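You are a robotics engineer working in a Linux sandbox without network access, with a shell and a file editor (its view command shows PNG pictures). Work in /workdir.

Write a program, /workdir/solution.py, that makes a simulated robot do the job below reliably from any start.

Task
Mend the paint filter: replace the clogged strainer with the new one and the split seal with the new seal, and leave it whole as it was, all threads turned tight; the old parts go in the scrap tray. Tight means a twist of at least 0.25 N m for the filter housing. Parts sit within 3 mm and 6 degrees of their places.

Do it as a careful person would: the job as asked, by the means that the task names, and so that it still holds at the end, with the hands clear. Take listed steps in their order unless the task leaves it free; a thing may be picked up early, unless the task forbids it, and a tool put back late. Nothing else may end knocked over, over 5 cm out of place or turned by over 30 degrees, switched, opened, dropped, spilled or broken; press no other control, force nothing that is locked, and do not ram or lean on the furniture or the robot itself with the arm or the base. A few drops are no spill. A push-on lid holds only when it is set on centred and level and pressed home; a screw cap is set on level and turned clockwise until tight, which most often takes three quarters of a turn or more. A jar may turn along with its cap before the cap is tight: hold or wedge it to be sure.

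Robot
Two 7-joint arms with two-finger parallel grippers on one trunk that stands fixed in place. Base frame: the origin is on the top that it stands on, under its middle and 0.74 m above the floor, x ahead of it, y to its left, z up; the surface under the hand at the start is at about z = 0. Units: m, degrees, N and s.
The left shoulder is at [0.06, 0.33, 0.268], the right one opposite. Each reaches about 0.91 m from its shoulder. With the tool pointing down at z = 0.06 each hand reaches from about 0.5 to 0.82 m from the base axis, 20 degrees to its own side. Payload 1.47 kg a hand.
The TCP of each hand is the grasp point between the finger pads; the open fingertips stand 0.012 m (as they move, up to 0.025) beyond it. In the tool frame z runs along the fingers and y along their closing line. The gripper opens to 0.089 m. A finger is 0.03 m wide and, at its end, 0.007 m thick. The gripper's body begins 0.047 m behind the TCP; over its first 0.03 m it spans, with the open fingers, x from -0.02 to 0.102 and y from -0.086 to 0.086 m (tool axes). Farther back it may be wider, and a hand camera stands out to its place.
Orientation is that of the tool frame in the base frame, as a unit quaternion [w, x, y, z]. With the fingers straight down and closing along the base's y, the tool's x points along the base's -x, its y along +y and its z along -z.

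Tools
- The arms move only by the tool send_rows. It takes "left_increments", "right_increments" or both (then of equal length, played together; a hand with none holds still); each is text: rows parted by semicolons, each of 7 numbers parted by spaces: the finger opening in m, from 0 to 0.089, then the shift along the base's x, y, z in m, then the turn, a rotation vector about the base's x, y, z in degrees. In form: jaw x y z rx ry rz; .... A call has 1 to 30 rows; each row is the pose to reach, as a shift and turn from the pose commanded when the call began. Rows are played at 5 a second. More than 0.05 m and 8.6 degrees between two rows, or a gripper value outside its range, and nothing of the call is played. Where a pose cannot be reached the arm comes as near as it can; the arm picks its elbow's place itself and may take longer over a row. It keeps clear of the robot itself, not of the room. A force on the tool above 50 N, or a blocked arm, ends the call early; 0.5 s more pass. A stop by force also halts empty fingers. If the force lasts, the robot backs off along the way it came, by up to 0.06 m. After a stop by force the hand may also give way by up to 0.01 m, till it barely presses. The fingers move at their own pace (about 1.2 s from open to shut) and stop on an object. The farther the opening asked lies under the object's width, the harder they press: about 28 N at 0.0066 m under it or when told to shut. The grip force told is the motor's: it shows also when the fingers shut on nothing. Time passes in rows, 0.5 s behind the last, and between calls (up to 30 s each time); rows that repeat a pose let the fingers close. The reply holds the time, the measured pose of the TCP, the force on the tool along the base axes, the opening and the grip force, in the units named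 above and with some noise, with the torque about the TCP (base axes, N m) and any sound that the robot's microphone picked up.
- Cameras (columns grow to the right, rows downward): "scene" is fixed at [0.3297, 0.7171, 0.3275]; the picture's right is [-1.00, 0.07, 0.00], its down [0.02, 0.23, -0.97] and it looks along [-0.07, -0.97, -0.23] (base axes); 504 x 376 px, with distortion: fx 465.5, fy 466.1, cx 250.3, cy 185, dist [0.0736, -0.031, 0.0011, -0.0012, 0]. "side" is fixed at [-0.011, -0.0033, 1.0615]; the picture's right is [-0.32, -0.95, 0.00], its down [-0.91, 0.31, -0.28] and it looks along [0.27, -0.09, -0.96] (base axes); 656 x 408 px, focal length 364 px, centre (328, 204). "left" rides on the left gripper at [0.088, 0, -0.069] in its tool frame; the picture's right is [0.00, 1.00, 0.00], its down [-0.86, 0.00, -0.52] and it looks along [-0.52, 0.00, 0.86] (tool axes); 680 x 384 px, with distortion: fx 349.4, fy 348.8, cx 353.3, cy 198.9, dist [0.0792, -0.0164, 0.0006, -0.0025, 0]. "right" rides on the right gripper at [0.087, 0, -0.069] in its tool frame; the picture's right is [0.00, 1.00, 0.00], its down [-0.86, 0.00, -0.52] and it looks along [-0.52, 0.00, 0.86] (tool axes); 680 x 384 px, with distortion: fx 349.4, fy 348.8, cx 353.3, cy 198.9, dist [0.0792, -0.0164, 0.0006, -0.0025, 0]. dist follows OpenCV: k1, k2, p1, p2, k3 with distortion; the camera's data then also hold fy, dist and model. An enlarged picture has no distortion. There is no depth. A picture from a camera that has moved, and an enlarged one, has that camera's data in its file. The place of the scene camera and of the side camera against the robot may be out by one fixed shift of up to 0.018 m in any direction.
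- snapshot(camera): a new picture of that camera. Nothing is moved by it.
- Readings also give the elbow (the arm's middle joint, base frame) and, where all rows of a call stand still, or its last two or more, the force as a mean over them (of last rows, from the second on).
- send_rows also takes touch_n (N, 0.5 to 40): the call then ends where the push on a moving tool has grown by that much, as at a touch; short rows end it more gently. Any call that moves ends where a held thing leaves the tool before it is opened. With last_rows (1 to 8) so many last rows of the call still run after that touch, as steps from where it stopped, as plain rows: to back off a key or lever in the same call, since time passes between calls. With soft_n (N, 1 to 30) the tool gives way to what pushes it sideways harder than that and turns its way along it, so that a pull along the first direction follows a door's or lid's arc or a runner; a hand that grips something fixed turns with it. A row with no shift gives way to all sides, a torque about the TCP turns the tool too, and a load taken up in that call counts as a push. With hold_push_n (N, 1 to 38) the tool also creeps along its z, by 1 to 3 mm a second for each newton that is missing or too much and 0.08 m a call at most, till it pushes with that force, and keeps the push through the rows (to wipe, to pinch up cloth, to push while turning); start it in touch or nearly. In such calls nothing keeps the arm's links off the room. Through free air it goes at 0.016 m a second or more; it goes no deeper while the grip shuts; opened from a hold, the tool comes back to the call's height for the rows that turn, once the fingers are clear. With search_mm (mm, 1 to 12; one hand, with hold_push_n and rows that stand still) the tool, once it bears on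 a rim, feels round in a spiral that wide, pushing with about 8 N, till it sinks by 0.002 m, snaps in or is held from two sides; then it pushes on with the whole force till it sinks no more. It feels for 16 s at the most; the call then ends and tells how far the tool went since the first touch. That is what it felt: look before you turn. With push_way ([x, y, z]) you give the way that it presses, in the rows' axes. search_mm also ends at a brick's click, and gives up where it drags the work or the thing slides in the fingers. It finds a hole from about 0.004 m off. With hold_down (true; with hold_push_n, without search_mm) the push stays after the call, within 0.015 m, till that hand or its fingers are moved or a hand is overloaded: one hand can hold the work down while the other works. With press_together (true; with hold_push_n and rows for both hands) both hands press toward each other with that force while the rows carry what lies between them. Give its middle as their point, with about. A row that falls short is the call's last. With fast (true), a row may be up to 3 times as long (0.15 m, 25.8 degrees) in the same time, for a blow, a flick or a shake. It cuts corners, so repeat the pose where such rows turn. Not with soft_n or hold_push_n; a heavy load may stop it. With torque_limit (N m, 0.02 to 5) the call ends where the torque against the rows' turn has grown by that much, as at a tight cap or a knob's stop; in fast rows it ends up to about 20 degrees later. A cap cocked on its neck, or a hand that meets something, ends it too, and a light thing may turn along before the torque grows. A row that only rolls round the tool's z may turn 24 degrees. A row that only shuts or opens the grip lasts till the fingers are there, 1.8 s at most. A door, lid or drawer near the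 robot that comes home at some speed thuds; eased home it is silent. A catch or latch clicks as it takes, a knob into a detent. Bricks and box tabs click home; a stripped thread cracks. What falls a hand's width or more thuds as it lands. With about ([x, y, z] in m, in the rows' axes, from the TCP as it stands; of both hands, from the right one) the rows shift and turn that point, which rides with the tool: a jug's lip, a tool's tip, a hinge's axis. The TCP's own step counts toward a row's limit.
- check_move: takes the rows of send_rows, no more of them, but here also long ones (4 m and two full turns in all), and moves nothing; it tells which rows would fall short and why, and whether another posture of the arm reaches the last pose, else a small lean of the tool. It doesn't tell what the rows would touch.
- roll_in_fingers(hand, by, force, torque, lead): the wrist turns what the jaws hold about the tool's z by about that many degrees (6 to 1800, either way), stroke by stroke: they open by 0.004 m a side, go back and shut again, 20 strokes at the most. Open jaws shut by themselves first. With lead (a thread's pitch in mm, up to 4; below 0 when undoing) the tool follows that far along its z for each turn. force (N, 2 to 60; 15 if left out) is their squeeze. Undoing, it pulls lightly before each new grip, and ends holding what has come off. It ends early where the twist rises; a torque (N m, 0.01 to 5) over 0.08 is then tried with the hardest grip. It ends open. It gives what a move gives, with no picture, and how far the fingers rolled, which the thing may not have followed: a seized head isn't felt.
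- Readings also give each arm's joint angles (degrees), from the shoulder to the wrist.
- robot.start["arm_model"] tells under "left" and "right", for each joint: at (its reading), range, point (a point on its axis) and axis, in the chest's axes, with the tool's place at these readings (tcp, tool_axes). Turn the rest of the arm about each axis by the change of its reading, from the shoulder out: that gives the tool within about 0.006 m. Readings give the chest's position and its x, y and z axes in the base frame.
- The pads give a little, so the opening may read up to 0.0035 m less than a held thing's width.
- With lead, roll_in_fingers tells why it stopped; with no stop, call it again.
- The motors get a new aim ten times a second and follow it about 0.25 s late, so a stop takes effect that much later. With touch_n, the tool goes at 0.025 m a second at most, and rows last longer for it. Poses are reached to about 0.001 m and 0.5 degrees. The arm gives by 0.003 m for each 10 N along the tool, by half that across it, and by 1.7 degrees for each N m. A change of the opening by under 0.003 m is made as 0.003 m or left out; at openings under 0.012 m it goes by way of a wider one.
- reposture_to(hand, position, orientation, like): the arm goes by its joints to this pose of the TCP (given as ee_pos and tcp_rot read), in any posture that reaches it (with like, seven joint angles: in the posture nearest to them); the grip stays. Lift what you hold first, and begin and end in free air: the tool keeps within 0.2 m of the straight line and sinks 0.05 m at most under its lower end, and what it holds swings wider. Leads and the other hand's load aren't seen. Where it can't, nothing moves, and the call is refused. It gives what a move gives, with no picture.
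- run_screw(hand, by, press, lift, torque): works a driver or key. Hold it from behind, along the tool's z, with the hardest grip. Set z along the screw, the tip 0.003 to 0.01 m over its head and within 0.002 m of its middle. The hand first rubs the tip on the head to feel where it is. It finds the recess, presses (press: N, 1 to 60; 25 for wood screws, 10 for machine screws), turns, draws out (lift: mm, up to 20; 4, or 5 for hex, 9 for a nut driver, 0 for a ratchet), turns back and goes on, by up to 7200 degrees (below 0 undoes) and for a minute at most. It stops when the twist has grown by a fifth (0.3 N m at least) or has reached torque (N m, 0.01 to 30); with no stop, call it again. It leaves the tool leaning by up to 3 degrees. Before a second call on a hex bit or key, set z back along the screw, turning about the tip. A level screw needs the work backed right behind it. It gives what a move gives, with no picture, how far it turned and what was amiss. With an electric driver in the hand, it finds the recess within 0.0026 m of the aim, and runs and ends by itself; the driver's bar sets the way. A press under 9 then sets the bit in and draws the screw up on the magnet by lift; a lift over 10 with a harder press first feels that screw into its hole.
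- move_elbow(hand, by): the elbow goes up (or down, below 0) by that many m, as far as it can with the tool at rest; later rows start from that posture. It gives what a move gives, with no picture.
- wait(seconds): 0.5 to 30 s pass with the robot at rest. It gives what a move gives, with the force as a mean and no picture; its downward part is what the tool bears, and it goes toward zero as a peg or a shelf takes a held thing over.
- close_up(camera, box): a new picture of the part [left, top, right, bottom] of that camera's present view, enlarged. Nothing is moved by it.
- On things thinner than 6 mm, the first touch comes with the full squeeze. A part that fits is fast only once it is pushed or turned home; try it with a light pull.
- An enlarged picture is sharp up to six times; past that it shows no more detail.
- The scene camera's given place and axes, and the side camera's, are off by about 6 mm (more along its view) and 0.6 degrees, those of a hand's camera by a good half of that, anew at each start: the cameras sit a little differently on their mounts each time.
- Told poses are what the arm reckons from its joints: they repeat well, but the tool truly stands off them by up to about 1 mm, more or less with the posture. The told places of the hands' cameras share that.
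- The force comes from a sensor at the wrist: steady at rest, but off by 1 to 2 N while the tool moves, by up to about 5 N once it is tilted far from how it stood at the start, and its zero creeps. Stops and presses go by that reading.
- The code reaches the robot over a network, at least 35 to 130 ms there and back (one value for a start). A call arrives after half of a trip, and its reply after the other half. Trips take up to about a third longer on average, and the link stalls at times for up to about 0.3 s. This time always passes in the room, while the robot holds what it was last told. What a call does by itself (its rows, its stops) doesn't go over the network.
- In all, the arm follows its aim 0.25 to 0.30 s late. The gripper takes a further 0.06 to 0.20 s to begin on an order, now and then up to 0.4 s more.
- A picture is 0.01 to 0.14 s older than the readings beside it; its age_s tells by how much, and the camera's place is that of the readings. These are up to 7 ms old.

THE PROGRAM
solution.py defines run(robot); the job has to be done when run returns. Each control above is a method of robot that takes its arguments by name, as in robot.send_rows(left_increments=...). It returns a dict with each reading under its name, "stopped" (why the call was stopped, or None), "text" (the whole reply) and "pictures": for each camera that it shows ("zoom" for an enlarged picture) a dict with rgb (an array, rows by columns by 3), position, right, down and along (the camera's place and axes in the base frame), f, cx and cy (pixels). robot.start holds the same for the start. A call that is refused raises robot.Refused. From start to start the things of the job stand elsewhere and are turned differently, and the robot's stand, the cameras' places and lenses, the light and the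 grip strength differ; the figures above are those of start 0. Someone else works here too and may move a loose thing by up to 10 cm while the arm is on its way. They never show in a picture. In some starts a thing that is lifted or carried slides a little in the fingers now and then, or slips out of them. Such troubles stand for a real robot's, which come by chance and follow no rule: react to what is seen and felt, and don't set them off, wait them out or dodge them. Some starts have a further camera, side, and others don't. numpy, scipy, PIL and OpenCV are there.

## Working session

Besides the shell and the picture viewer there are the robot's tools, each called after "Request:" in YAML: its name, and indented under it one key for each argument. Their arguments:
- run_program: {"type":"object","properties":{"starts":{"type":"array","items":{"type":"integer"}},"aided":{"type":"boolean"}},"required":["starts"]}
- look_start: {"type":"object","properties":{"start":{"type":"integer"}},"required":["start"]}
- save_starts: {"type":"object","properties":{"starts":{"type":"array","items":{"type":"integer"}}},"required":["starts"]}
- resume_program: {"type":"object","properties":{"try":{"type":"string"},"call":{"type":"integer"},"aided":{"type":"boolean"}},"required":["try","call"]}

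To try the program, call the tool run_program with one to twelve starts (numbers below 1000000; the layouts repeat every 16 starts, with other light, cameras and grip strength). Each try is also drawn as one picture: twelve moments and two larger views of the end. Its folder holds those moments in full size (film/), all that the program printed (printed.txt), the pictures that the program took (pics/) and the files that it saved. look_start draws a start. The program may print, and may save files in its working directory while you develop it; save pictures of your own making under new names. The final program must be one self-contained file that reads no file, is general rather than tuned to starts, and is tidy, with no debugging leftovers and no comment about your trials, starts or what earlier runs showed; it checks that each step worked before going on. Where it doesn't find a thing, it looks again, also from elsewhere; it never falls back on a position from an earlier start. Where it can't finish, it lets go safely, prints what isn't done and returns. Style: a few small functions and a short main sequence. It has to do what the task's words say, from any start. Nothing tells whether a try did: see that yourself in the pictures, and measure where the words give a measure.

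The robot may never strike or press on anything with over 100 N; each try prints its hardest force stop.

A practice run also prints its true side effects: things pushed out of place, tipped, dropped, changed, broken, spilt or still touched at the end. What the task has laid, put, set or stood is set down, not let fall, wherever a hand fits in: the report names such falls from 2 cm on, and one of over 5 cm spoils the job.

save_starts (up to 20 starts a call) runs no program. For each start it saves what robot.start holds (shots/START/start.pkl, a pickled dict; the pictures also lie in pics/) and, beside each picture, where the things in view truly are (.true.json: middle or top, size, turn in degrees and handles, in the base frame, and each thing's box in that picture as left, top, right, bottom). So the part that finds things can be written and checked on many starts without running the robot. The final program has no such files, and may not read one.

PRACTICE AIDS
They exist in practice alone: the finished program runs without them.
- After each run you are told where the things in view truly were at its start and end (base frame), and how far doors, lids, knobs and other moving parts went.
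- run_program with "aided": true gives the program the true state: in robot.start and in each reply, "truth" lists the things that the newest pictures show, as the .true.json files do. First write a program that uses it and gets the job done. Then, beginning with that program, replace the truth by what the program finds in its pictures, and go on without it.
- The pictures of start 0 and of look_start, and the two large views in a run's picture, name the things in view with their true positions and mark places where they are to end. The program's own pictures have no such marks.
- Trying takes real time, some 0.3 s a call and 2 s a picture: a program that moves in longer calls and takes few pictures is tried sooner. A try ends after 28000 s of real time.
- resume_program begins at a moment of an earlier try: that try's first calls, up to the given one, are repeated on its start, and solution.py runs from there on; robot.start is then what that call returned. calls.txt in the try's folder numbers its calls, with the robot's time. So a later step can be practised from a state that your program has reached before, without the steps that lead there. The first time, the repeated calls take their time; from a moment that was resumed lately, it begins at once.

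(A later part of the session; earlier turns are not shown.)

```bash
cd /workdir && ls && ls dev && cat dev/main.py
```

```text
dev
pics
runs
shots
solution.py
start0
tmp
collect.py
data.py
dropper.py
ed.py
grid.py
lg.sh
main.py
main_v1.py
main_v2.py
main_v3.py
mk.sh
odd.py
slipper.py
st.sh
sum.sh
vis.py
wrap.py
x.sh
xlib.py
"""Mend the paint filter: take it apart, swap the strainer and the seal, and screw it together again."""
from collections import namedtuple
from contextlib import suppress
from functools import cached_property

import cv2
import numpy as np
from scipy import ndimage, optimize
from scipy.spatial.transform import Rotation

# knob: radius and height of what stands on the closed top of a cap; seat: height of the part's foot in the filter;
# entry: height at which it first meets the filter; grasp: height of the TCP over its foot;
# edges: the least score that its outline gets in a picture.
Part = namedtuple("Part", "name colour radius bore height knob seat entry grasp edges")
HOUSING = Part("housing", "dark", 0.025, 0.019, 0.110, (0.018, 0.0035), 0.060, 0.071, 0.090, 0.17)
RETAINER = Part("retainer", "red", 0.014, 0.009, 0.016, (0.0065, 0.006), 0.141, 0.151, 0.027, 0.3)
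CORE = Part("core", "dark", 0.008, 0, 0.094, None, 0.056, 0.071, 0.090, 0.26)
NEW_STRAINER = Part("new strainer", "blue", 0.013, 0.0088, 0.070, None, 0.071, 0.151, 0.064, 0.26)
NEW_SEAL = Part("new seal", "green", 0.026, 0.019, 0.009, None, 0.051, 0.071, 0.0238, 0.26)
OLD_STRAINER = NEW_STRAINER._replace(name="clogged strainer", colour="pale")
OLD_SEAL = NEW_SEAL._replace(name="split seal", colour="brown")

THREAD_LENGTH, THREAD_PITCH, TIGHT = 0.0048, 1.5, 0.5
TRAY_HALF, TRAY_RIM, TRAY_FLOOR = np.array([0.08, 0.065]), 0.035, 0.004
OPEN, CARRY, LOOK, SURVEY = 0.089, 0.2, 0.22, 0.42
UP = np.array([0.0, 0.0, 1.0])
CELL = 0.005
GRID = np.stack(np.meshgrid(np.arange(-0.1, 0.95, CELL), np.arange(-0.75, 0.75, CELL), indexing="ij"), -1)
WALL = 0.8
SWARM = ((0.004, 400, 25), (0.002, 600, 5), (0.002, 100, 20), (0.0015, 50, 30), (0.001, 20, 50), (0.0005, 10, 50), (0, 1, 1))
Find = namedtuple("Find", "score edges middle axis")
Pose = namedtuple("Pose", "point twist pitch cost")


class Trouble(Exception):
    """A step that could not be done."""


class Slipped(Exception):
    """The held part left the fingers."""


# ---------------------------------------------------------------- geometry

def wrap(degrees):
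    return (degrees + 180) % 360 - 180


def unit(vectors):
    return vectors / np.linalg.norm(vectors, axis=-1, keepdims=True)


def apart(a, b):
    return np.linalg.norm(np.asarray(a)[..., :2] - np.asarray(b)[..., :2], axis=-1)


def azimuth(vector):
    return np.degrees(np.arctan2(vector[1], vector[0]))


def at_height(points, z):
    xy = np.asarray(points, float)[..., :2]
    return np.concatenate([xy, np.full(xy.shape[:-1] + (1,), z)], -1)


def turned(degrees):
    return Rotation.from_euler("z", degrees, degrees=True)


def tilt(axis):
    return np.degrees(np.arccos(np.clip(axis[2], -1, 1)))


def pointing_down(heading, pitch=0):
    """The tool's orientation with the camera's side toward heading, and the fingers swung that way by pitch."""
    return Rotation.from_euler("ZXY", [heading, 180, pitch], degrees=True)


def circle(radius, z, count=8):
    angles = np.arange(count) * 2 * np.pi / count
    return np.c_[radius * np.cos(angles), radius * np.sin(angles), np.full(count, z)]


def square(half, step):
    ticks = np.arange(-half, half + step / 2, step)
    return at_height(np.stack(np.meshgrid(ticks, ticks), -1).reshape(-1, 2), 0)


def cells(points):
    """The map's cells under these points."""
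    return tuple(np.round((points[:, :2] - GRID[0, 0]) / CELL).astype(int).clip(0, np.array(GRID.shape[:2]) - 1).T)


def fingertip(gap):
    """How far the fingertips stand beyond the TCP at this opening."""
    return np.sqrt(0.055 ** 2 - (gap / 2 - 0.009) ** 2) - 0.030


def opening(part):
    """The opening that passes over a part: least for a seal, which may lie in a narrow gap."""
    return 2 * part.radius + (0.009 if part.height < 0.01 else 0.016)


def finger_points(gap):
    """Points in the ends of the fingers, in the tool frame."""
    return np.array([[x, sign * (gap / 2 + out), fingertip(gap) - up]
                     for up, half in ((0.002, 0.015), (0.015, 0.02), (0.03, 0.022)) for x in np.linspace(-half, half, 7)
                     for sign in (-1, 1) for out in (0, 0.004, 0.008)])


def gripper_points(gap):
    """Points on the gripper and the wrist, in the tool frame."""
    tip = fingertip(gap)
    finger = ((0, 0), (0.008, 0), (0.016, 0.025), (0.03, 0.04), (0.042, 0.055))
    points = [[x, sign * (gap / 2 + out), tip - up] for x in (-0.016, 0, 0.016) for sign in (-1, 1) for out, up in finger]
    points += [[x, y, -0.047] for x in np.arange(-0.025, 0.111, 0.015) for y in np.linspace(-0.05, 0.05, 7)]
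    return np.vstack([points, *(circle(0.048, z, 12) for z in np.arange(-0.08, -0.3, -0.035))])


# ---------------------------------------------------------------- seeing

def sample(image, pixels):
    return ndimage.map_coordinates(image, [pixels[..., 1], pixels[..., 0]], order=1)


class View:
    """One picture of a hand's camera, with its colours balanced on the grey fingers."""

    def __init__(self, picture, tcp, tool, gap, bias=(0, 0, 0)):
        self.lens = picture["f"], picture["fy"], picture["cx"], picture["cy"], *picture["dist"]
        self.eye = np.array(picture["position"]) - tool.apply(bias)
        self.axes = np.array([picture[axis] for axis in ("right", "down", "along")])
        self.tcp, self.tool = tcp, tool
        self.clear = np.ones(picture["rgb"].shape[:2], np.float32)
        tip = fingertip(gap) + 0.002
        for sign in (-1, 1):
            corners = [[x, sign * (gap / 2 + out), z] for x in (-0.016, 0.016)
                       for out, z in ((-0.002, tip), (0.008, tip), (-0.002, -0.03), (0.018, -0.03))]
            cv2.fillConvexPoly(self.clear, cv2.convexHull(self.project(tcp + tool.apply(corners)).astype(np.int32)), 0)
        level = np.log(cv2.GaussianBlur(picture["rgb"].astype(np.float32), (0, 0), 0.8) + 8)
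        self.light = level.mean(-1)
        self.steepness = ndimage.gaussian_gradient_magnitude(self.light, 1.0)
        self.chroma = level[..., :2] - level[..., 1:]
        self.chroma -= np.median(self.chroma[cv2.erode(1 - self.clear, np.ones((25, 25))) > 0], 0)
        self.clear[:4] = 0

    def project(self, points):
        fx, fy, cx, cy, k1, k2, p1, p2, k3 = self.lens
        x, y, z = np.moveaxis((points - self.eye) @ self.axes.T, -1, 0)
        z = np.maximum(z, 0.01)
        x, y = np.clip(x / z, -1.6, 1.6), np.clip(y / z, -1.2, 1.2)
        r = x * x + y * y
        gain = 1 + r * (k1 + r * (k2 + r * k3))
        return np.stack([fx * (x * gain + 2 * p1 * x * y + p2 * (r + 2 * x * x)) + cx,
                         fy * (y * gain + 2 * p2 * x * y + p1 * (r + 2 * y * y)) + cy], -1)

    def colour(self, name):
        """How well each pixel fits a colour, from 0 to 1."""
        red, green = np.moveaxis(self.chroma, -1, 0)
        shade = np.percentile(self.light, 75) - self.light
        fits = {"red": (red - green - 0.3) / 0.3,
                "green": np.minimum(-red, green) / 0.15 - 0.3,
                "blue": np.minimum(-red, -green) / 0.08 - 0.5,
                "wood": np.minimum((0.5 * red + 0.87 * green) / 0.1, 3 - abs(0.87 * red - 0.5 * green) / 0.06),
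                "brown": np.minimum((0.87 * red - 0.5 * green) / 0.06, 2 - red / 0.4),
                "pale": np.minimum(ndimage.gaussian_filter(self.steepness, 2) / 0.02 - 1, 2 - shade / 0.2),
                "dark": np.minimum(shade / 0.3 - 0.5, 3 - np.hypot(red, green) / 0.08)}
        return np.clip(fits[name], 0, 1)

    @cached_property
    def bench(self):
        """The pixels that show bare wood: large smooth warm patches, and the pale wear that joins them."""
        warm, rosy = self.chroma @ [0.5, 0.87], self.chroma @ [0.87, -0.5]
        plain = (warm < 0.6) & (abs(rosy) < 0.12) & (self.clear > 0)
        plain &= self.steepness < 0.03
        patches, _ = ndimage.label(ndimage.binary_opening(plain & (warm > 0.14), iterations=3))
        bare = (np.bincount(patches.ravel()) > 1500)[patches] & (patches > 0)
        if bare.any():
            pale = (warm > 0.04) & (self.light > np.median(self.light[bare]) - 0.1)
            bare = ndimage.binary_propagation(bare, mask=ndimage.binary_opening(plain & (pale | (warm > 0.14)), iterations=3))
            specks, _ = ndimage.label(~bare)
            bare |= (np.bincount(specks.ravel()) < 120)[specks]
        return cv2.erode(bare * self.clear, np.ones((5, 5)))

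    @cached_property
    def slopes(self):
        right, down = np.gradient(np.dstack([self.light, 1.5 * self.chroma]), axis=(1, 0))
        return (right * right).sum(-1), (right * down).sum(-1), (down * down).sum(-1)

    def edge_score(self, points, tangents, shown):
        """How strongly the picture shows edges that run through these points along these tangents."""
        pixels = self.project(points)
        x, y = np.moveaxis(unit(self.project(points + 1e-4 * tangents) - pixels + 1e-12), -1, 0)
        xx, xy, yy = (sample(image, pixels) for image in self.slopes)
        contrast = (xx - yy) * (y * y - x * x) - 4 * xy * x * y
        return (np.maximum(contrast, 0) ** 0.25 * sample(self.clear, pixels) * shown).sum(-1) / shown.sum(-1)


def frames(axes, toward):
    """For each axis, the rows of a frame that has it as z and has x leaning toward a direction."""
    side = unit(np.cross(axes, toward))
    return np.stack(np.broadcast_arrays(np.cross(side, axes), side, axes), -2)


def outline(part, feet, axes, eye):
    """For each pose of a part: points on its edges, their tangents, and which of them are seen from eye."""
    frame = frames(axes, eye - feet)
    distance, _, level = np.einsum("nij,nj->in", frame, eye - feet)[..., None]
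    cylinders = [(part.radius, 0, part.height, True)]
    if part.knob:
        cylinders.append((part.knob[0], part.height, part.height + part.knob[1], level > -0.3 * distance))
    edges = []
    for radius, low, high, shown in cylinders:
        limb = np.minimum(radius / distance, 1)
        for z, faces_eye in ((low, level < 0), (high, level > high)):
            rim = circle(radius, z, int(1800 * radius) + 8)
            edges.append((rim, np.cross(UP, rim) / radius, shown & (faces_eye | (rim[:, 0] > radius * limb))))
        steps = np.arange(low + 0.002, high - 0.001, 0.003)
        for across in (-np.sqrt(1 - limb ** 2), np.sqrt(1 - limb ** 2)):
            edges.append((np.stack(np.broadcast_arrays(radius * limb, radius * across, steps), -1), UP, shown & (limb < 1)))
    for z, faces_eye in ((0, level < 0), (part.height, level > part.height))[:bool(part.bore) * (1 if part.knob else 2)]:
        rim = circle(part.bore, z, int(1800 * part.bore) + 8)
        edges.append((rim, np.cross(UP, rim) / part.bore, faces_eye))
    edges = [np.broadcast_arrays(points, tangents, shown[..., None]) for points, tangents, shown in edges]
    points, tangents, shown = (np.concatenate(column, 1) for column in zip(*edges))
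    return feet[:, None] + points @ frame, tangents @ frame, shown[..., 0]


def fit_outline(view, part, foot, reach):
    """Slide the outline of a standing part onto the picture's edges; gives its foot and the score."""
    for shifts in (square(reach, 0.001), square(0.001, 0.0002)):
        scores = view.edge_score(*outline(part, foot + shifts, UP, view.eye))
        foot = foot + shifts[scores.argmax()]
    return foot, scores.max()


def colour_score(views, colour, inside, outside, feet):
    """For each foot, how much more of a colour lies on the points inside a thing than on those around it."""
    images = [view.colour(colour) for view in views]
    shares = []
    for points, spread in ((inside, 3), (outside, 1)):
        total, weight = 0, 0.3
        for view, image in zip(views, images):
            pixels = view.project(feet[:, None] + points)
            total += sample(cv2.dilate(image, np.ones((spread, spread))) * view.clear, pixels).mean(-1)
            weight += sample(view.clear, pixels).mean(-1)
        shares.append(total / weight)
    return shares[0] - shares[1]


def colour_points(part):
    """Points that show a standing part's colour, and points around it that do not."""
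    tube = part.bore and not part.knob
    wall = (part.radius + part.bore) / 2 if tube else WALL * part.radius
    levels = (0.003, part.height - 0.003) if tube else np.linspace(0.003, part.height - 0.002, 4)
    return (np.vstack([circle(wall, z, 16 // len(levels)) for z in levels]),
            np.vstack([circle(part.radius + 0.017, z) for z in (part.height / 2, part.height)]))


def peaks(places, scores, count, spacing):
    """The best-scoring places, well apart from each other."""
    for _ in range(count):
        place, score = places[scores.argmax()], scores.max()
        scores = np.where(apart(places, place) < spacing, -1, scores)
        if score > 0.04:
            yield place, score


def spot(views, part, feet):
    """The likeliest of these feet for a standing part, by colour and outline; None if it is not there."""
    inside, outside = colour_points(part)
    best, found = 0, None
    for guess, colour in peaks(feet, colour_score(views, part.colour, inside, outside, feet), 6, 0.03):
        fits = [fit_outline(view, part, guess, 0.016) for view in views
                if sample(view.clear, view.project(guess + inside)).mean() > 0.9]
        edges = np.percentile([score for _, score in fits] or [0], 75)
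        dbg('  cand', part.name, guess, colour, edges, len(fits))
        if edges > part.edges and colour * edges ** 2 > best:
            best, found = colour * edges ** 2, np.median([foot for foot, _ in fits], 0)
    return found


def resting_height(part, axes):
    """How high the middle of a part is when it rests on a level top with these axes."""
    corners = [(part.radius, -part.height / 2), (part.radius, part.height / 2)]
    if part.knob:
        corners.append((part.knob[0], part.height / 2 + part.knob[1]))
    return np.max([radius * np.hypot(axes[..., 0], axes[..., 1]) - z * axes[..., 2] for radius, z in corners], 0)


def ribs(views, middle, axis):
    """How strongly the housing shows ribs on the half that this axis points to."""
    wall = np.linspace(0.012, 0.042, 20)[:, None, None] * UP + circle(HOUSING.radius, 0, 100)[np.arange(-14, 15)]
    shades = [sample(view.light, view.project(middle + wall @ frames(axis, view.eye - middle))).mean(0) for view in views]
    return abs(np.diff(shades, 3)).mean()


def find_pose(views, part, place):
    """How a part lies near a place: a swarm of guesses closes in on its colour and its outline."""
    random = np.random.default_rng(0)
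    inside = colour_points(part)[0] - part.height / 2 * UP
    images = [view.colour(part.colour) * view.clear for view in views]
    kinds = random.choice([[1, 1, 1], [1, 1, 0.01], [0.01, 0.01, 1]], 40000, p=[0.45, 0.45, 0.1])
    axes = unit(random.normal(size=kinds.shape) * kinds)
< truncated lines 332-589 >
...s(without=part) > 0) | self.over_tray(GRID, 0)
        room, spots = (ndimage.distance_transform_edt(~taken) * CELL)[::4, ::4], at_height(GRID[::4, ::4], 0)
        reach = apart(spots, hand.base)
        costs = 0.08 * apart(spots, self.axis) - np.minimum(room, 0.1)
        usable = (near < reach) & (reach < far) & (spots[..., 0] > 0.2) & (room > 0.035)
        return sorted(zip(spots[usable], costs[usable]), key=lambda spot: spot[1])

    def tray_spots(self, hand, part):
        """Places at the tray's ends, each with a cost: the strainer leaves the handier end to the seal."""
        centre, yaw = self.tray
        corner = at_height(TRAY_HALF - part.radius - 0.02, 0)
        spots = [at_height(centre + turned(yaw).apply(corner * [x, y, 0]), TRAY_FLOOR) for x in (-1, 1) for y in (-1, 0, 1)]
        if part is OLD_SEAL:
            return [(spot, 10 * max(0.07 - apart(spot, self.feet[OLD_STRAINER]), 0)) for spot in spots]
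        return [(spot, -abs(apart(spot, hand.base) - 0.45)) for spot in spots]


# ---------------------------------------------------------------- the job

def survey(robot):
    """Look over the bench with both hands, choose the working hand and fold the other arm away."""
    hands = [Hand(robot, side) for side in ("left", "right")]
    for hand in sorted(hands, key=lambda hand: hand.position[1] * hand.outward):
        hand.rise(SURVEY)
        hand.go(np.array([0.36, 0.18 * hand.outward, SURVEY]), 135 * np.sign(hand.twist))
    views = []
    for x in (0.36, 0.28, 0.44):
        for hand in hands:
            views += hand.look_round(np.array([x, 0.18 * hand.outward, SURVEY]), range(-150, 151, 75))
        bench = Bench(views)
        if bench.complete():
            break
    else:
        raise Trouble("the filter, the new parts and the tray were not all found")
    bench.take_loose_things_off_the_map()
    places = np.array([bench.tray[0], *bench.feet.values()])
    worker, idle = sorted(hands, key=lambda hand: np.clip(abs(apart(places, hand.base) - 0.45), 0.23, 1).max())
    joints = [70, 0, -130 if apart(bench.axis, idle.base) < 0.35 else -70, 35, 0, 145, 0]
    idle.swing(*idle.tool_pose(joints), joints)
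    return worker, bench


def centre_on_filter(hand, bench):
    """Views from all round give the filter's axis, and how far the camera sits off its told place."""
    for reach, twists in ((0.016, (-90, 90)), (0.004, (-135, -45, 45, 135))):
        views = hand.look_round(at_height(bench.axis, 0.25), twists)
        feet = np.array([fit_outline(view, HOUSING, bench.axis, reach)[0] for view in views])
        bench.axis = feet.mean(0)
        hand.bias += np.mean([view.tool.inv().apply(foot - bench.axis) for view, foot in zip(views, feet)], 0)
        dbg('axis', bench.axis, 'bias', hand.bias, (feet - bench.axis)[:, :2].ravel(), TRUE('filter housing'))
    for part in (HOUSING, RETAINER, OLD_STRAINER, CORE, OLD_SEAL):
        bench.feet[part] = at_height(bench.axis, part.seat)


def look_at(hand, bench, point, z=LOOK):
    hand.rise(z)
    hand.fingers(OPEN)
    return hand.look_round(bench.post(hand, point, z), (-120, 0, 120))


def search(hand, bench, part):
    """Look ever wider for a part that may have fallen or been moved; gives how it lies and the views."""
    last, seat = bench.feet[part], at_height(bench.axis, part.seat)
    free = (bench.ground < 0.1) & ((bench.things(without=part) == 0) | bench.over_tray(GRID, 0.004))
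    earlier = () if part in (NEW_SEAL, NEW_STRAINER) else bench.views
    for lookout, z in [(last, LOOK), *((last + shift, SURVEY) for shift in (0, *circle(0.25, 0, 4)))]:
        views = look_at(hand, bench, lookout, z)
        places = at_height(GRID[free & (apart(GRID, hand.position) < 1.2 * z)], 0)
        leads = new_colour(views, earlier, part, places) + [(seat, 0.6)]
        finds = [(find_pose(views, part, place), novelty, place[2]) for place, novelty in leads]
        find, novelty, floor = max(finds, key=lambda find: find[0].score * find[1])
        dbg('far', part.name, z, find.score, novelty, find.edges, find.middle, TRUE(part.name))
        if find.score * novelty > (0.04 if z == LOOK else 0.015):
            if z != LOOK or apart(find.middle, lookout) > 0.05:
                views = look_at(hand, bench, find.middle)
                find = find_pose(views, part, at_height(find.middle, floor))
            dbg('near', part.name, find.score, find.edges, find.middle, tilt(find.axis), azimuth(find.axis), TRUE(part.name))
            if find.edges > 0.8 * part.edges:
                return find, views
    raise Trouble(f"the {part.name} was not found")


def locate(hand, bench, part, in_doubt):
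    """Measure where the foot of a part is; gives its axis and the views."""
    guess = bench.feet[part]
    if not in_doubt:
        if apart(guess, bench.axis) < 0.005:
            return UP, ()
        views = look_at(hand, bench, guess)
        foot = spot(views, part, guess + square(0.02, 0.004))
        dbg('locate', part.name, 'guess', guess, foot, len(views), TRUE(part.name))
        if foot is not None:
            bench.feet[part] = foot
            return UP, views
    find, views = search(hand, bench, part)
    foot = find.middle - find.axis * part.height / 2
    if np.radians(tilt(find.axis)) * (part.height + part.radius) < 0.009:
        level = part.seat if apart(foot, bench.axis) < 0.005 else 0
        upright = spot(views, part, at_height(foot, level)[None]) if abs(foot[2] - level) < 0.007 else None
        bench.feet[part] = foot if upright is None else upright
        return UP, views
    bench.feet[part] = foot
    return find.axis, views


def from_above(part, *spots):
    """The poses that hold a standing part at these spots, each of which is a foot with a cost."""
    return [Pose(foot + part.grasp * UP, twist, 0, cost) for foot, cost in spots for twist in range(-160, 161, 10)]


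def hover(hand, bench, part, poses, z, views=()):
    """Swing over that one of these poses which leaves the gripper most room, and give it."""
    hand.rise(z)
    for pose in bench.by_room(hand, part, poses, views)[:40]:
        over, post = at_height(pose.point, z), bench.post(hand, pose.point, z)
        direct = apart(post, over) < 0.02 and not pose.pitch
        if (direct or hand.go(post, pose.twist)) and hand.go(over, pose.twist, pose.pitch):
            return pose
    raise Trouble(f"the place of the {part.name} is out of reach")


def grasp(hand, bench, part, poses, views=(), middle=0):
    """Take a part; what the fingers meet before they are down by its middle is put on the map."""
    target = hover(hand, bench, part, poses, LOOK, views).point
    hand.jaw = opening(part)
    hand.slide(at_height(target, LOOK))
    there = hand.slide(target + 0.008 * UP, 0.005, touch_n=6) and hand.slide(target, 0.002, touch_n=6)
    tips = hand.position + hand.tool.apply(finger_points(hand.jaw))
    if there or tips[:, 2].min() < middle:
        hand.fingers(0)
    else:
        np.maximum.at(bench.ground, cells(tips), tips[:, 2].min() + 0.02)
    dbg('grasp', part.name, hand.holds(part), 'off', (hand.position - target) * 1000, 'F', hand.tool.inv().apply(hand.read('contact_force')))
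    return hand.holds(part)


def lower(hand, bench, part, poses, near=0.02):
    """Carry the held part to one of these poses and lower it until it touches; gives how far over the pose that was."""
    target = hover(hand, bench, part, poses, CARRY + part.grasp).point
    if hand.slide(target + near * UP, 0.005, touch_n=4):
        hand.slide(target - 0.008 * UP, 0.0015, touch_n=3)
    dbg('touch', part.name, (hand.position[2] - target[2]) * 1000)
    return hand.position[2] - target[2]


def let_go(hand, bench, part):
    """Open the fingers and rise; shutting them again shows whether the part stayed behind."""
    if not hand.holds(part):
        raise Slipped
    start = hand.position
    bench.feet[part] = at_height(bench.axis, part.seat) if apart(start, bench.axis) < 0.015 else at_height(start, 0)
    for extra in (0, 0.012, 0.024):
        hand.fingers(min(opening(part) + extra, OPEN))
        hand.slide(start + 0.07 * UP, 0.01)
        hand.fingers(0)
        dbg('let go', part.name, not hand.holds(part), bench.feet[part])
        if not hand.holds(part):
            return
        hand.slide(start - 0.01 * UP, 0.003, touch_n=3)
    raise Trouble(f"the {part.name} clings to the fingers")


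def park(hand, bench, part):
    lower(hand, bench, part, from_above(part, *bench.free_spots(hand, part, 0.24, 0.62)[:2]))
    let_go(hand, bench, part)
    return True


def scrap(hand, bench, part):
    """Put an old part in the tray, and see that the tray is still round it."""
    if lower(hand, bench, part, from_above(part, *bench.tray_spots(hand, part))) < 0.018:
        let_go(hand, bench, part)
    else:
        park(hand, bench, part)
    centre, _ = bench.tray
    bench.tray = spot_tray(look_at(hand, bench, centre), centre + square(0.13, 0.01))
    dbg('tray', bench.tray, TRUE('scrap tray'))
    if bench.tray is None:
        raise Trouble("the tray was not found")
    return bench.over_tray(bench.feet[part], -part.radius)


def insert(hand, bench, part):
    """Lower a part into the filter; if it does not go home, park it to take it afresh."""
    rest = part.seat + THREAD_LENGTH * (part is HOUSING)
    target = at_height(bench.axis, rest + part.grasp)
    if lower(hand, bench, part, from_above(part, (at_height(bench.axis, rest), 0)), part.entry - rest + 0.015) > 0.003 and hand.holds(part):
        hand.play([[0] * 6] * 5, hold_push_n=6, search_mm=3)
        dbg('searched', part.name, (hand.position - target) * 1000)
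        hand.slide(at_height(hand.position, target[2] - 0.006), 0.0015, touch_n=3)
        dbg('touch', part.name, (hand.position - target) * 1000)
    if hand.holds(part) and abs(hand.position[2] - target[2]) > 0.003:
        return not park(hand, bench, part)
    let_go(hand, bench, part)
    return True


def take_off(hand, bench, part):
    """Turn the housing anticlockwise, stroke by stroke, until it comes away under a light pull, and park it."""
    for _ in range(12):
        if hand.comes_away():
            return park(hand, bench, part)
        hand.fingers(opening(part))
        hand.spin(-120)
        hand.fingers(0)
        hand.spin(120)
    raise Trouble("the housing does not come off")


def screw_on(hand, bench, part):
    """Set the housing on and tighten it; it has to take its whole thread before the twist rises."""
    if not (insert(hand, bench, part) and grasp(hand, bench, part, from_above(part, (bench.feet[part], 0)))):
        return False
    rolled = hand.tighten()
    dbg('tight', rolled, rolled > 0)
    if rolled < 800:
        hand.fingers(0)
        return not take_off(hand, bench, part)
    hand.rise(SURVEY)
    return True


def fallen_grips(hand, part, middle, axis):
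    """Poses that take a fallen part across its upper end; those cost more from which it cannot be swung upright."""
    poses = []
    for top in (axis,) if part.knob or tilt(axis) < 70 else (axis, -axis):
        grip = middle + top * (max(0.7 * part.height, 0.016) - part.height / 2)
        twist = azimuth(top) - azimuth(grip[:2] - hand.base)
        ways = [(twist, -15, 0), (twist, 0, 0.05), (twist + 180, 0, 0.5)]
        if abs(top[2]) > 0.96:
            ways = [(twist, -15, 0) for twist in range(-160, 161, 10)]
        for twist, pitch, cost in ways:
            along = hand.orientation(grip, twist, pitch).apply(UP)
            tip = grip + 0.012 * along
            tip[2] = max(tip[2], 0.002 + 0.015 * np.sin(np.radians(-pitch)))
            poses.append(Pose(tip - fingertip(2 * part.radius) * along, wrap(twist), pitch, cost))
    return poses


def stand_up(hand, bench, part, axis, views):
    """Take a fallen part and set it down nearer to upright, by a quarter turn of the hand at most."""
    middle = bench.feet[part] + axis * part.height / 2
    if not (grasp(hand, bench, part, fallen_grips(hand, part, middle, axis), views, middle[2]) and hand.comes_away()):
        return
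    middle, axis = hand.tool.inv().apply([middle + 0.012 * UP - hand.position, axis])
    axis *= 1 if part.knob or axis[0] > 0 or axis[2] < -0.5 else -1
    pitch = np.degrees(np.arctan2(axis[0], -axis[2]))
    pitch = 0 if -135 < pitch < -30 else np.clip(pitch % 360 - 90 if abs(pitch) > 115 else pitch, -30, 90 if part.height > 0.05 else 60)
    middle, axis = pointing_down(0, pitch).apply([middle, axis])
    height = resting_height(part, axis) - middle[2]
    dbg('tip', part.name, pitch, height, axis)
    lower(hand, bench, part, [Pose(at_height(spot, height), twist, pitch, cost)
                              for spot, cost in bench.free_spots(hand, part, 0.38, 0.58)[::3] for twist in (-90, -65, 65, 90)])
    let_go(hand, bench, part)
    hand.rise(CARRY + 0.07)
    hand.go(hand.position, np.sign(hand.twist) * 90)


def move(hand, bench, part, put):
    """Take a part and put it somewhere, starting afresh whenever it was missed, lost or misplaced."""
    for attempt in range(10):
        try:
            axis, views = locate(hand, bench, part, in_doubt=attempt > 0)
            middle = bench.feet[part] + axis * part.height / 2
            if put is scrap and bench.over_tray(middle, -0.012) and middle[2] < TRAY_RIM + 0.01:
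                return
            if axis is not UP:
                stand_up(hand, bench, part, axis, views)
            elif grasp(hand, bench, part, from_above(part, (bench.feet[part], 0)), views) and put(hand, bench, part):
                return
        except Slipped:
            bench.feet[part] = at_height(hand.position, 0)
            dbg('slipped', part.name, hand.position)
        hand.fingers(opening(part))
    raise Trouble(f"the {part.name} could not be put in its place")


def withdraw(hand):
    """Set down whatever is still held, and take the hand away."""
    with suppress(Slipped):
        if hand.read("grip_force") > 5 and hand.read("finger_gap") > 0.005:
            hand.slide(at_height(hand.position, 0.02), 0.005, touch_n=4)
    hand.fingers(min(hand.read("finger_gap") + 0.012, OPEN))
    hand.rise(SURVEY)


STEPS = [(HOUSING, take_off), (RETAINER, park), (OLD_STRAINER, scrap), (CORE, park), (OLD_SEAL, scrap),
         (NEW_SEAL, insert), (CORE, insert), (NEW_STRAINER, insert), (RETAINER, insert), (HOUSING, screw_on)]


def run(robot):
    hand, steps = None, list(STEPS)
    try:
        hand, bench = survey(robot)
        dbg('survey', hand.side, *[(p.name, np.round(f, 3), TRUE(p.name)) for p, f in bench.feet.items()], bench.tray, TRUE('scrap tray'))
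        centre_on_filter(hand, bench)
        while steps:
            move(hand, bench, *steps[0])
            steps.pop(0)
    except (Trouble, robot.Refused) as trouble:
        if hand:
            withdraw(hand)
        print(f"Stopped: {trouble}. Not done:", ", ".join(f"{put.__name__.replace('_', ' ')} the {part.name}" for part, put in steps))
```

```bash
cd /workdir && sed -n 325,595p dev/main.py
```

```text
def new_colour(views, earlier, part, places):
    """The places that show most of a part's colour that the earlier views did not."""
    inside = circle(np.hypot(*colour_points(part)[0][0, :2]), min(part.radius, part.height / 2))
    outside = circle(part.height / 2 + part.radius + 0.015, 0.01)
    now, before = (colour_score(pictures, part.colour, inside, outside, places) for pictures in (views, earlier))
    return list(peaks(places, now - np.maximum(before, 0), 4, 0.06))


def spot_tray(views, centres):
    """The tray's middle and turn, searched round these centres; None if it is not there."""
    ticks = np.linspace(-1, 1, 7)
    border = np.array([[x, y] for x in ticks for y in ticks if max(abs(x), abs(y)) == 1])
    inside = np.vstack([at_height(border * (TRAY_HALF - 0.006), 0.03), at_height(border[::3] * 0.04, 0.02)])
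    outside = at_height(border * (TRAY_HALF + 0.008), 0.03)
    centre = centres[colour_score(views, "red", circle(0.045, 0.02), circle(0.13, 0.02), centres).argmax()]
    yaw = 0
    for shifts, turns in ((square(0.04, 0.008), range(0, 180, 12)), (square(0.008, 0.002), range(-9, 10, 3))):
        scores = np.array([colour_score(views, "red", turned(yaw + turn).apply(inside), turned(yaw + turn).apply(outside),
                                        centre + shifts) for turn in turns])
        turn, shift = np.unravel_index(scores.argmax(), scores.shape)
        centre, yaw = centre + shifts[shift], yaw + turns[turn]
    dbg('  tray', centre, yaw, scores.max())
    return (centre, yaw) if scores.max() > 0.4 else None


def carve(views):
    """A map of heights over the bench: a place is free where bare wood is seen through it."""
    levels = np.r_[0:0.1:0.01, 0.1:0.42:0.02]
    free = []
    for z in levels:
        pixels = [view.project(at_height(GRID, z)) for view in views]
        bare = sum(sample(view.bench, at) > 0.5 for view, at in zip(views, pixels))
        seen = sum(sample(view.clear, at) > 0.5 for view, at in zip(views, pixels))
        free.append(bare >= np.clip(seen / 3, 1, 2))
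    free = np.array(free)
    free[:5] = np.logical_and.accumulate(free[4::-1])[::-1]  # a pipe may run over bare wood
    return np.where(free.any(0), levels[free.argmax(0)], 0.45)


# ---------------------------------------------------------------- moving

class Hand:
    """One arm with its gripper and camera."""

    def __init__(self, robot, side):
        self.robot, self.side, self.reply = robot, side, robot.start
        self.model = robot.start["arm_model"][side]
        self.base = np.array(self.model["point"][0][:2])
        self.outward = np.sign(self.base[1])
        self.sense = self.model["axis"][0][2]
        self.jaw, self.aim, self.bias = OPEN, self.tool, np.zeros(3)

    def read(self, name):
        return np.array(self.reply[f"{self.side}_{name}"])

    @property
    def position(self):
        return self.read("ee_pos")

    @property
    def tool(self):
        return Rotation.from_quat(self.read("tcp_rot"), scalar_first=True)

    @property
    def twist(self):
        """The tool's heading, counted from the direction in which the arm stretches."""
        return -self.sense * self.read("joint angles")[6]

    def orientation(self, point, twist, pitch=0):
        return pointing_down(azimuth(point[:2] - self.base) + twist, pitch)

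    def tool_pose(self, joints):
        turn, shift = np.eye(3), np.array(self.robot.start["chest position"])
        for axis, point, at, angle in zip(self.model["axis"], self.model["point"], self.model["at"], joints):
            step = Rotation.from_rotvec(unit(np.array(axis)) * (angle - at), degrees=True).as_matrix()
            shift, turn = shift + turn @ (point - step @ point), turn @ step
        return turn @ self.model["tcp"] + shift, Rotation.from_matrix(turn @ np.transpose(self.model["tool_axes"]))

    def posture(self, point, twist, pitch=0):
        """Joint angles that reach a pose with the elbow up; None if there are none."""
        def miss(angles):
            at, tool = self.tool_pose(np.insert(angles, 2, 0))
            return np.r_[at - point, 0.2 * (tool * aim.inv()).as_rotvec()]
        aim = self.orientation(point, twist, pitch)
        guess = [self.sense * azimuth(point[:2] - self.base), 0, 100, 0, 80, -self.sense * twist]
        fit = optimize.least_squares(miss, guess, bounds=(np.delete(self.model["range"], 2, 0) + [2, -2]).T)
        return np.insert(fit.x, 2, 0) if np.linalg.norm(fit.fun) < 0.002 else None

    def note(self, reply):
        """Keep a move's reply; False if the move was stopped."""
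        self.reply = reply
        if "left the tool" in (reply["stopped"] or ""):
            raise Slipped
        return not reply["stopped"]

    def swing(self, point, aim, joints):
        try:
            reply = self.robot.reposture_to(hand=self.side, position=point.tolist(), like=[float(a) for a in joints],
                                            orientation=aim.as_quat(scalar_first=True).tolist())
        except self.robot.Refused:
            return False
        self.aim = aim
        return self.note(reply)

    def go(self, point, twist, pitch=0):
        """Swing through free air to a pose; False where that did not work."""
        joints = self.posture(point, twist, pitch)
        return joints is not None and self.swing(point, self.orientation(point, twist, pitch), joints)

    def play(self, rows, **options):
        text = ";".join(" ".join(f"{value:.5f}" for value in (self.jaw, *row)) for row in rows)
        return self.note(self.robot.send_rows(**{f"{self.side}_increments": text}, **options))

    def slide(self, target, step=0.02, **options):
        """Line up over or under the target, then go to its height; False where a force ended the move."""
        while True:
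            shift = target - self.position
            turn = (self.aim * self.tool.inv()).as_rotvec(degrees=True)
            count = int(abs(shift[2]) / step) + 1
            rows = [[*shift[:2], shift[2] * (k + 1) / count, *turn] for k in range(min(count, 28))]
            if not self.play(rows + rows[-1:] * (count <= 28), **options):
                return False
            if count <= 28 or abs(target[2] - self.position[2]) > abs(shift[2]) - step:
                return True

    def rise(self, z):
        if self.position[2] < z - 0.005:
            self.slide(at_height(self.position, z), 0.01)

    def spin(self, twist):
        """Turn the tool on the spot."""
        by = twist - self.twist
        steps = np.linspace(0, by, int(abs(by) / 20) + 2)[1:]
        self.aim = turned(by) * self.aim
        self.play([[0, 0, 0, 0, 0, step] for step in (*steps, by)])

    def comes_away(self):
        """Pull lightly on what is held; False, with the hand back in place, if it is fast."""
        start = self.position
        loose = self.slide(start + 0.012 * UP, 0.002, touch_n=7)
        if not loose:
            self.slide(start, 0.002)
        return loose

    def fingers(self, gap):
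        self.jaw = gap
        self.play([[0] * 6] * 3)

    def look(self):
        self.reply = self.robot.wait(seconds=0.5)
        picture = self.robot.snapshot(camera=self.side)["pictures"][self.side]
        return View(picture, self.position, self.tool, self.read("finger_gap"), self.bias)

    def look_round(self, point, twists):
        return [self.look() for twist in sorted(twists, reverse=bool(self.twist > 0)) if self.go(point, twist)]

    def tighten(self):
        """Roll what is held clockwise; gives how far it went until the twist rose, or 0 if it never did."""
        rolled = 0
        for _ in range(6):
            self.note(self.robot.roll_in_fingers(hand=self.side, by=900, lead=THREAD_PITCH, force=30, torque=TIGHT))
            self.aim, self.jaw = pointing_down(azimuth(self.tool.apply([1, 0, 0]))), OPEN
            rolled += self.reply["fingers rolled"]
            if "rose" in (self.reply["stopped"] or ""):
                return rolled
        return 0

    def holds(self, part):
        return self.read("grip_force") > 5 and abs(self.read("finger_gap") - 2 * part.radius + 0.001) < 0.004


# ---------------------------------------------------------------- the bench

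class Bench:
    """What stands where: the fixed surroundings as a map of heights, the filter, the tray and the parts."""

    def __init__(self, views):
        self.views, self.ground = views, carve(views)
        near_wood = ndimage.uniform_filter((self.ground == 0) * 1.0, 41) > 0.15
        feet = at_height(GRID[(self.ground > 0) & near_wood], 0)
        self.feet = {part: spot(views, part, at_height(feet, part.seat * (part is HOUSING)))
                     for part in (HOUSING, NEW_SEAL, NEW_STRAINER)}
        self.tray = spot_tray(views, feet)
        self.axis = self.feet[HOUSING]

    def complete(self):
        return self.tray is not None and all(foot is not None for foot in self.feet.values())

    def over_tray(self, points, margin):
        centre, yaw = self.tray
        local = (points[..., :2] - centre[:2]) @ turned(yaw).as_matrix()[:2, :2]
        return (abs(local) < TRAY_HALF + margin).all(-1)

    def take_loose_things_off_the_map(self):
        for part in (NEW_SEAL, NEW_STRAINER):
            self.ground[apart(GRID, self.feet[part]) < part.radius + 0.018] = 0
        self.ground[self.over_tray(GRID, 0.012) | self.over_tray(GRID, 0.025) & (self.ground < 0.25)] = 0
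        distance = apart(GRID, self.axis)
        base = np.select([distance < 0.02, distance < 0.045, distance < 0.1], [0.071, 0.051, 0.035], 1)
        self.ground = np.minimum(self.ground, base)

    def things(self, without):
        """A map of the heights of the tray and the parts."""
        heights = TRAY_RIM * (self.over_tray(GRID, 0.004) & ~self.over_tray(GRID, -0.012))
        for part, foot in self.feet.items():
            if part is not without:
                heights = np.maximum(heights, (foot[2] + part.height + 0.005) * (apart(GRID, foot) < part.radius + 0.004))
        return heights

    def by_room(self, hand, part, poses, views):
        """These poses for handling a part, those first that keep the gripper clearest."""
        maps = [(weight * share, ndimage.maximum_filter(heights * scale, size))
                for heights, weight in ((self.ground, 1), (self.things(without=part), 5))
                for size, scale, share in ((1, 1, 1), (5, 1.15, 0.2), (9, 1.3, 0.05))]
        woods = [(view, view.colour("wood")) for view in views]
        gripper, fingers = gripper_points(opening(part)), finger_points(opening(part))

        def cost(pose):
            tool = hand.orientation(pose.point, pose.twist, pose.pitch)
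            body, tips = pose.point + tool.apply(gripper), pose.point + tool.apply(fingers)
            clash = sum(weight * np.clip(heights[cells(body)] - body[:, 2], 0, 0.03).sum() for weight, heights in maps)
            if woods and tips[:, 2].min() < 0.02:
                clash += 10 * (1 - np.max([sample(wood, view.project(tips)) for view, wood in woods], 0).mean())
            awkward = hand.posture(pose.point, pose.twist, pose.pitch) is None
            return pose.cost + clash + awkward + 1e-5 * abs(pose.twist - hand.twist)
        ranked = sorted(poses, key=cost)
        dbg('  poses', part.name, len(poses), [(round(p.twist), round(p.pitch), round(float(cost(p)), 3)) for p in ranked[:3]])
        return ranked

    def post(self, hand, point, z):
        """The nearest place to a point where the hand can turn all round."""
        reach = apart(GRID, hand.base)
        roomy = GRID[(ndimage.distance_transform_edt(self.ground < 0.25) * CELL > 0.12) & (reach > 0.24) & (reach < 0.86 - 0.8 * z)]
        return at_height(roomy[apart(roomy, point).argmin()], z)

    def free_spots(self, hand, part, near, far):
        """Bare places this near and far from the shoulder, each with a cost: least for room, close to the filter."""
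        taken = (self.ground + self.things(without=part) > 0) | self.over_tray(GRID, 0)
        room, spots = (ndimage.distance_transform_edt(~taken) * CELL)[::4, ::4], at_height(GRID[::4, ::4], 0)
        reach = apart(spots, hand.base)
        costs = 0.08 * apart(spots, self.axis) - np.minimum(room, 0.1)
        usable = (near < reach) & (reach < far) & (spots[..., 0] > 0.2) & (room > 0.035)
        return sorted(zip(spots[usable], costs[usable]), key=lambda spot: spot[1])

    def tray_spots(self, hand, part):
        """Places at the tray's ends, each with a cost: the strainer leaves the handier end to the seal."""
        centre, yaw = self.tray
        corner = at_height(TRAY_HALF - part.radius - 0.02, 0)
        spots = [at_height(centre + turned(yaw).apply(corner * [x, y, 0]), TRAY_FLOOR) for x in (-1, 1) for y in (-1, 0, 1)]
        if part is OLD_SEAL:
            return [(spot, 10 * max(0.07 - apart(spot, self.feet[OLD_STRAINER]), 0)) for spot in spots]
        return [(spot, -abs(apart(spot, hand.base) - 0.45)) for spot in spots]


# ---------------------------------------------------------------- the job

def survey(robot):
    """Look over the bench with both hands, choose the working hand and fold the other arm away."""
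    hands = [Hand(robot, side) for side in ("left", "right")]
    for hand in sorted(hands, key=lambda hand: hand.position[1] * hand.outward):
        hand.rise(SURVEY)
        hand.go(np.array([0.36, 0.18 * hand.outward, SURVEY]), 135 * np.sign(hand.twist))
    views = []
    for x in (0.36, 0.28, 0.44):
        for hand in hands:
            views += hand.look_round(np.array([x, 0.18 * hand.outward, SURVEY]), range(-150, 151, 75))
        bench = Bench(views)
        if bench.complete():
            break
    else:
        raise Trouble("the filter, the new parts and the tray were not all found")
```

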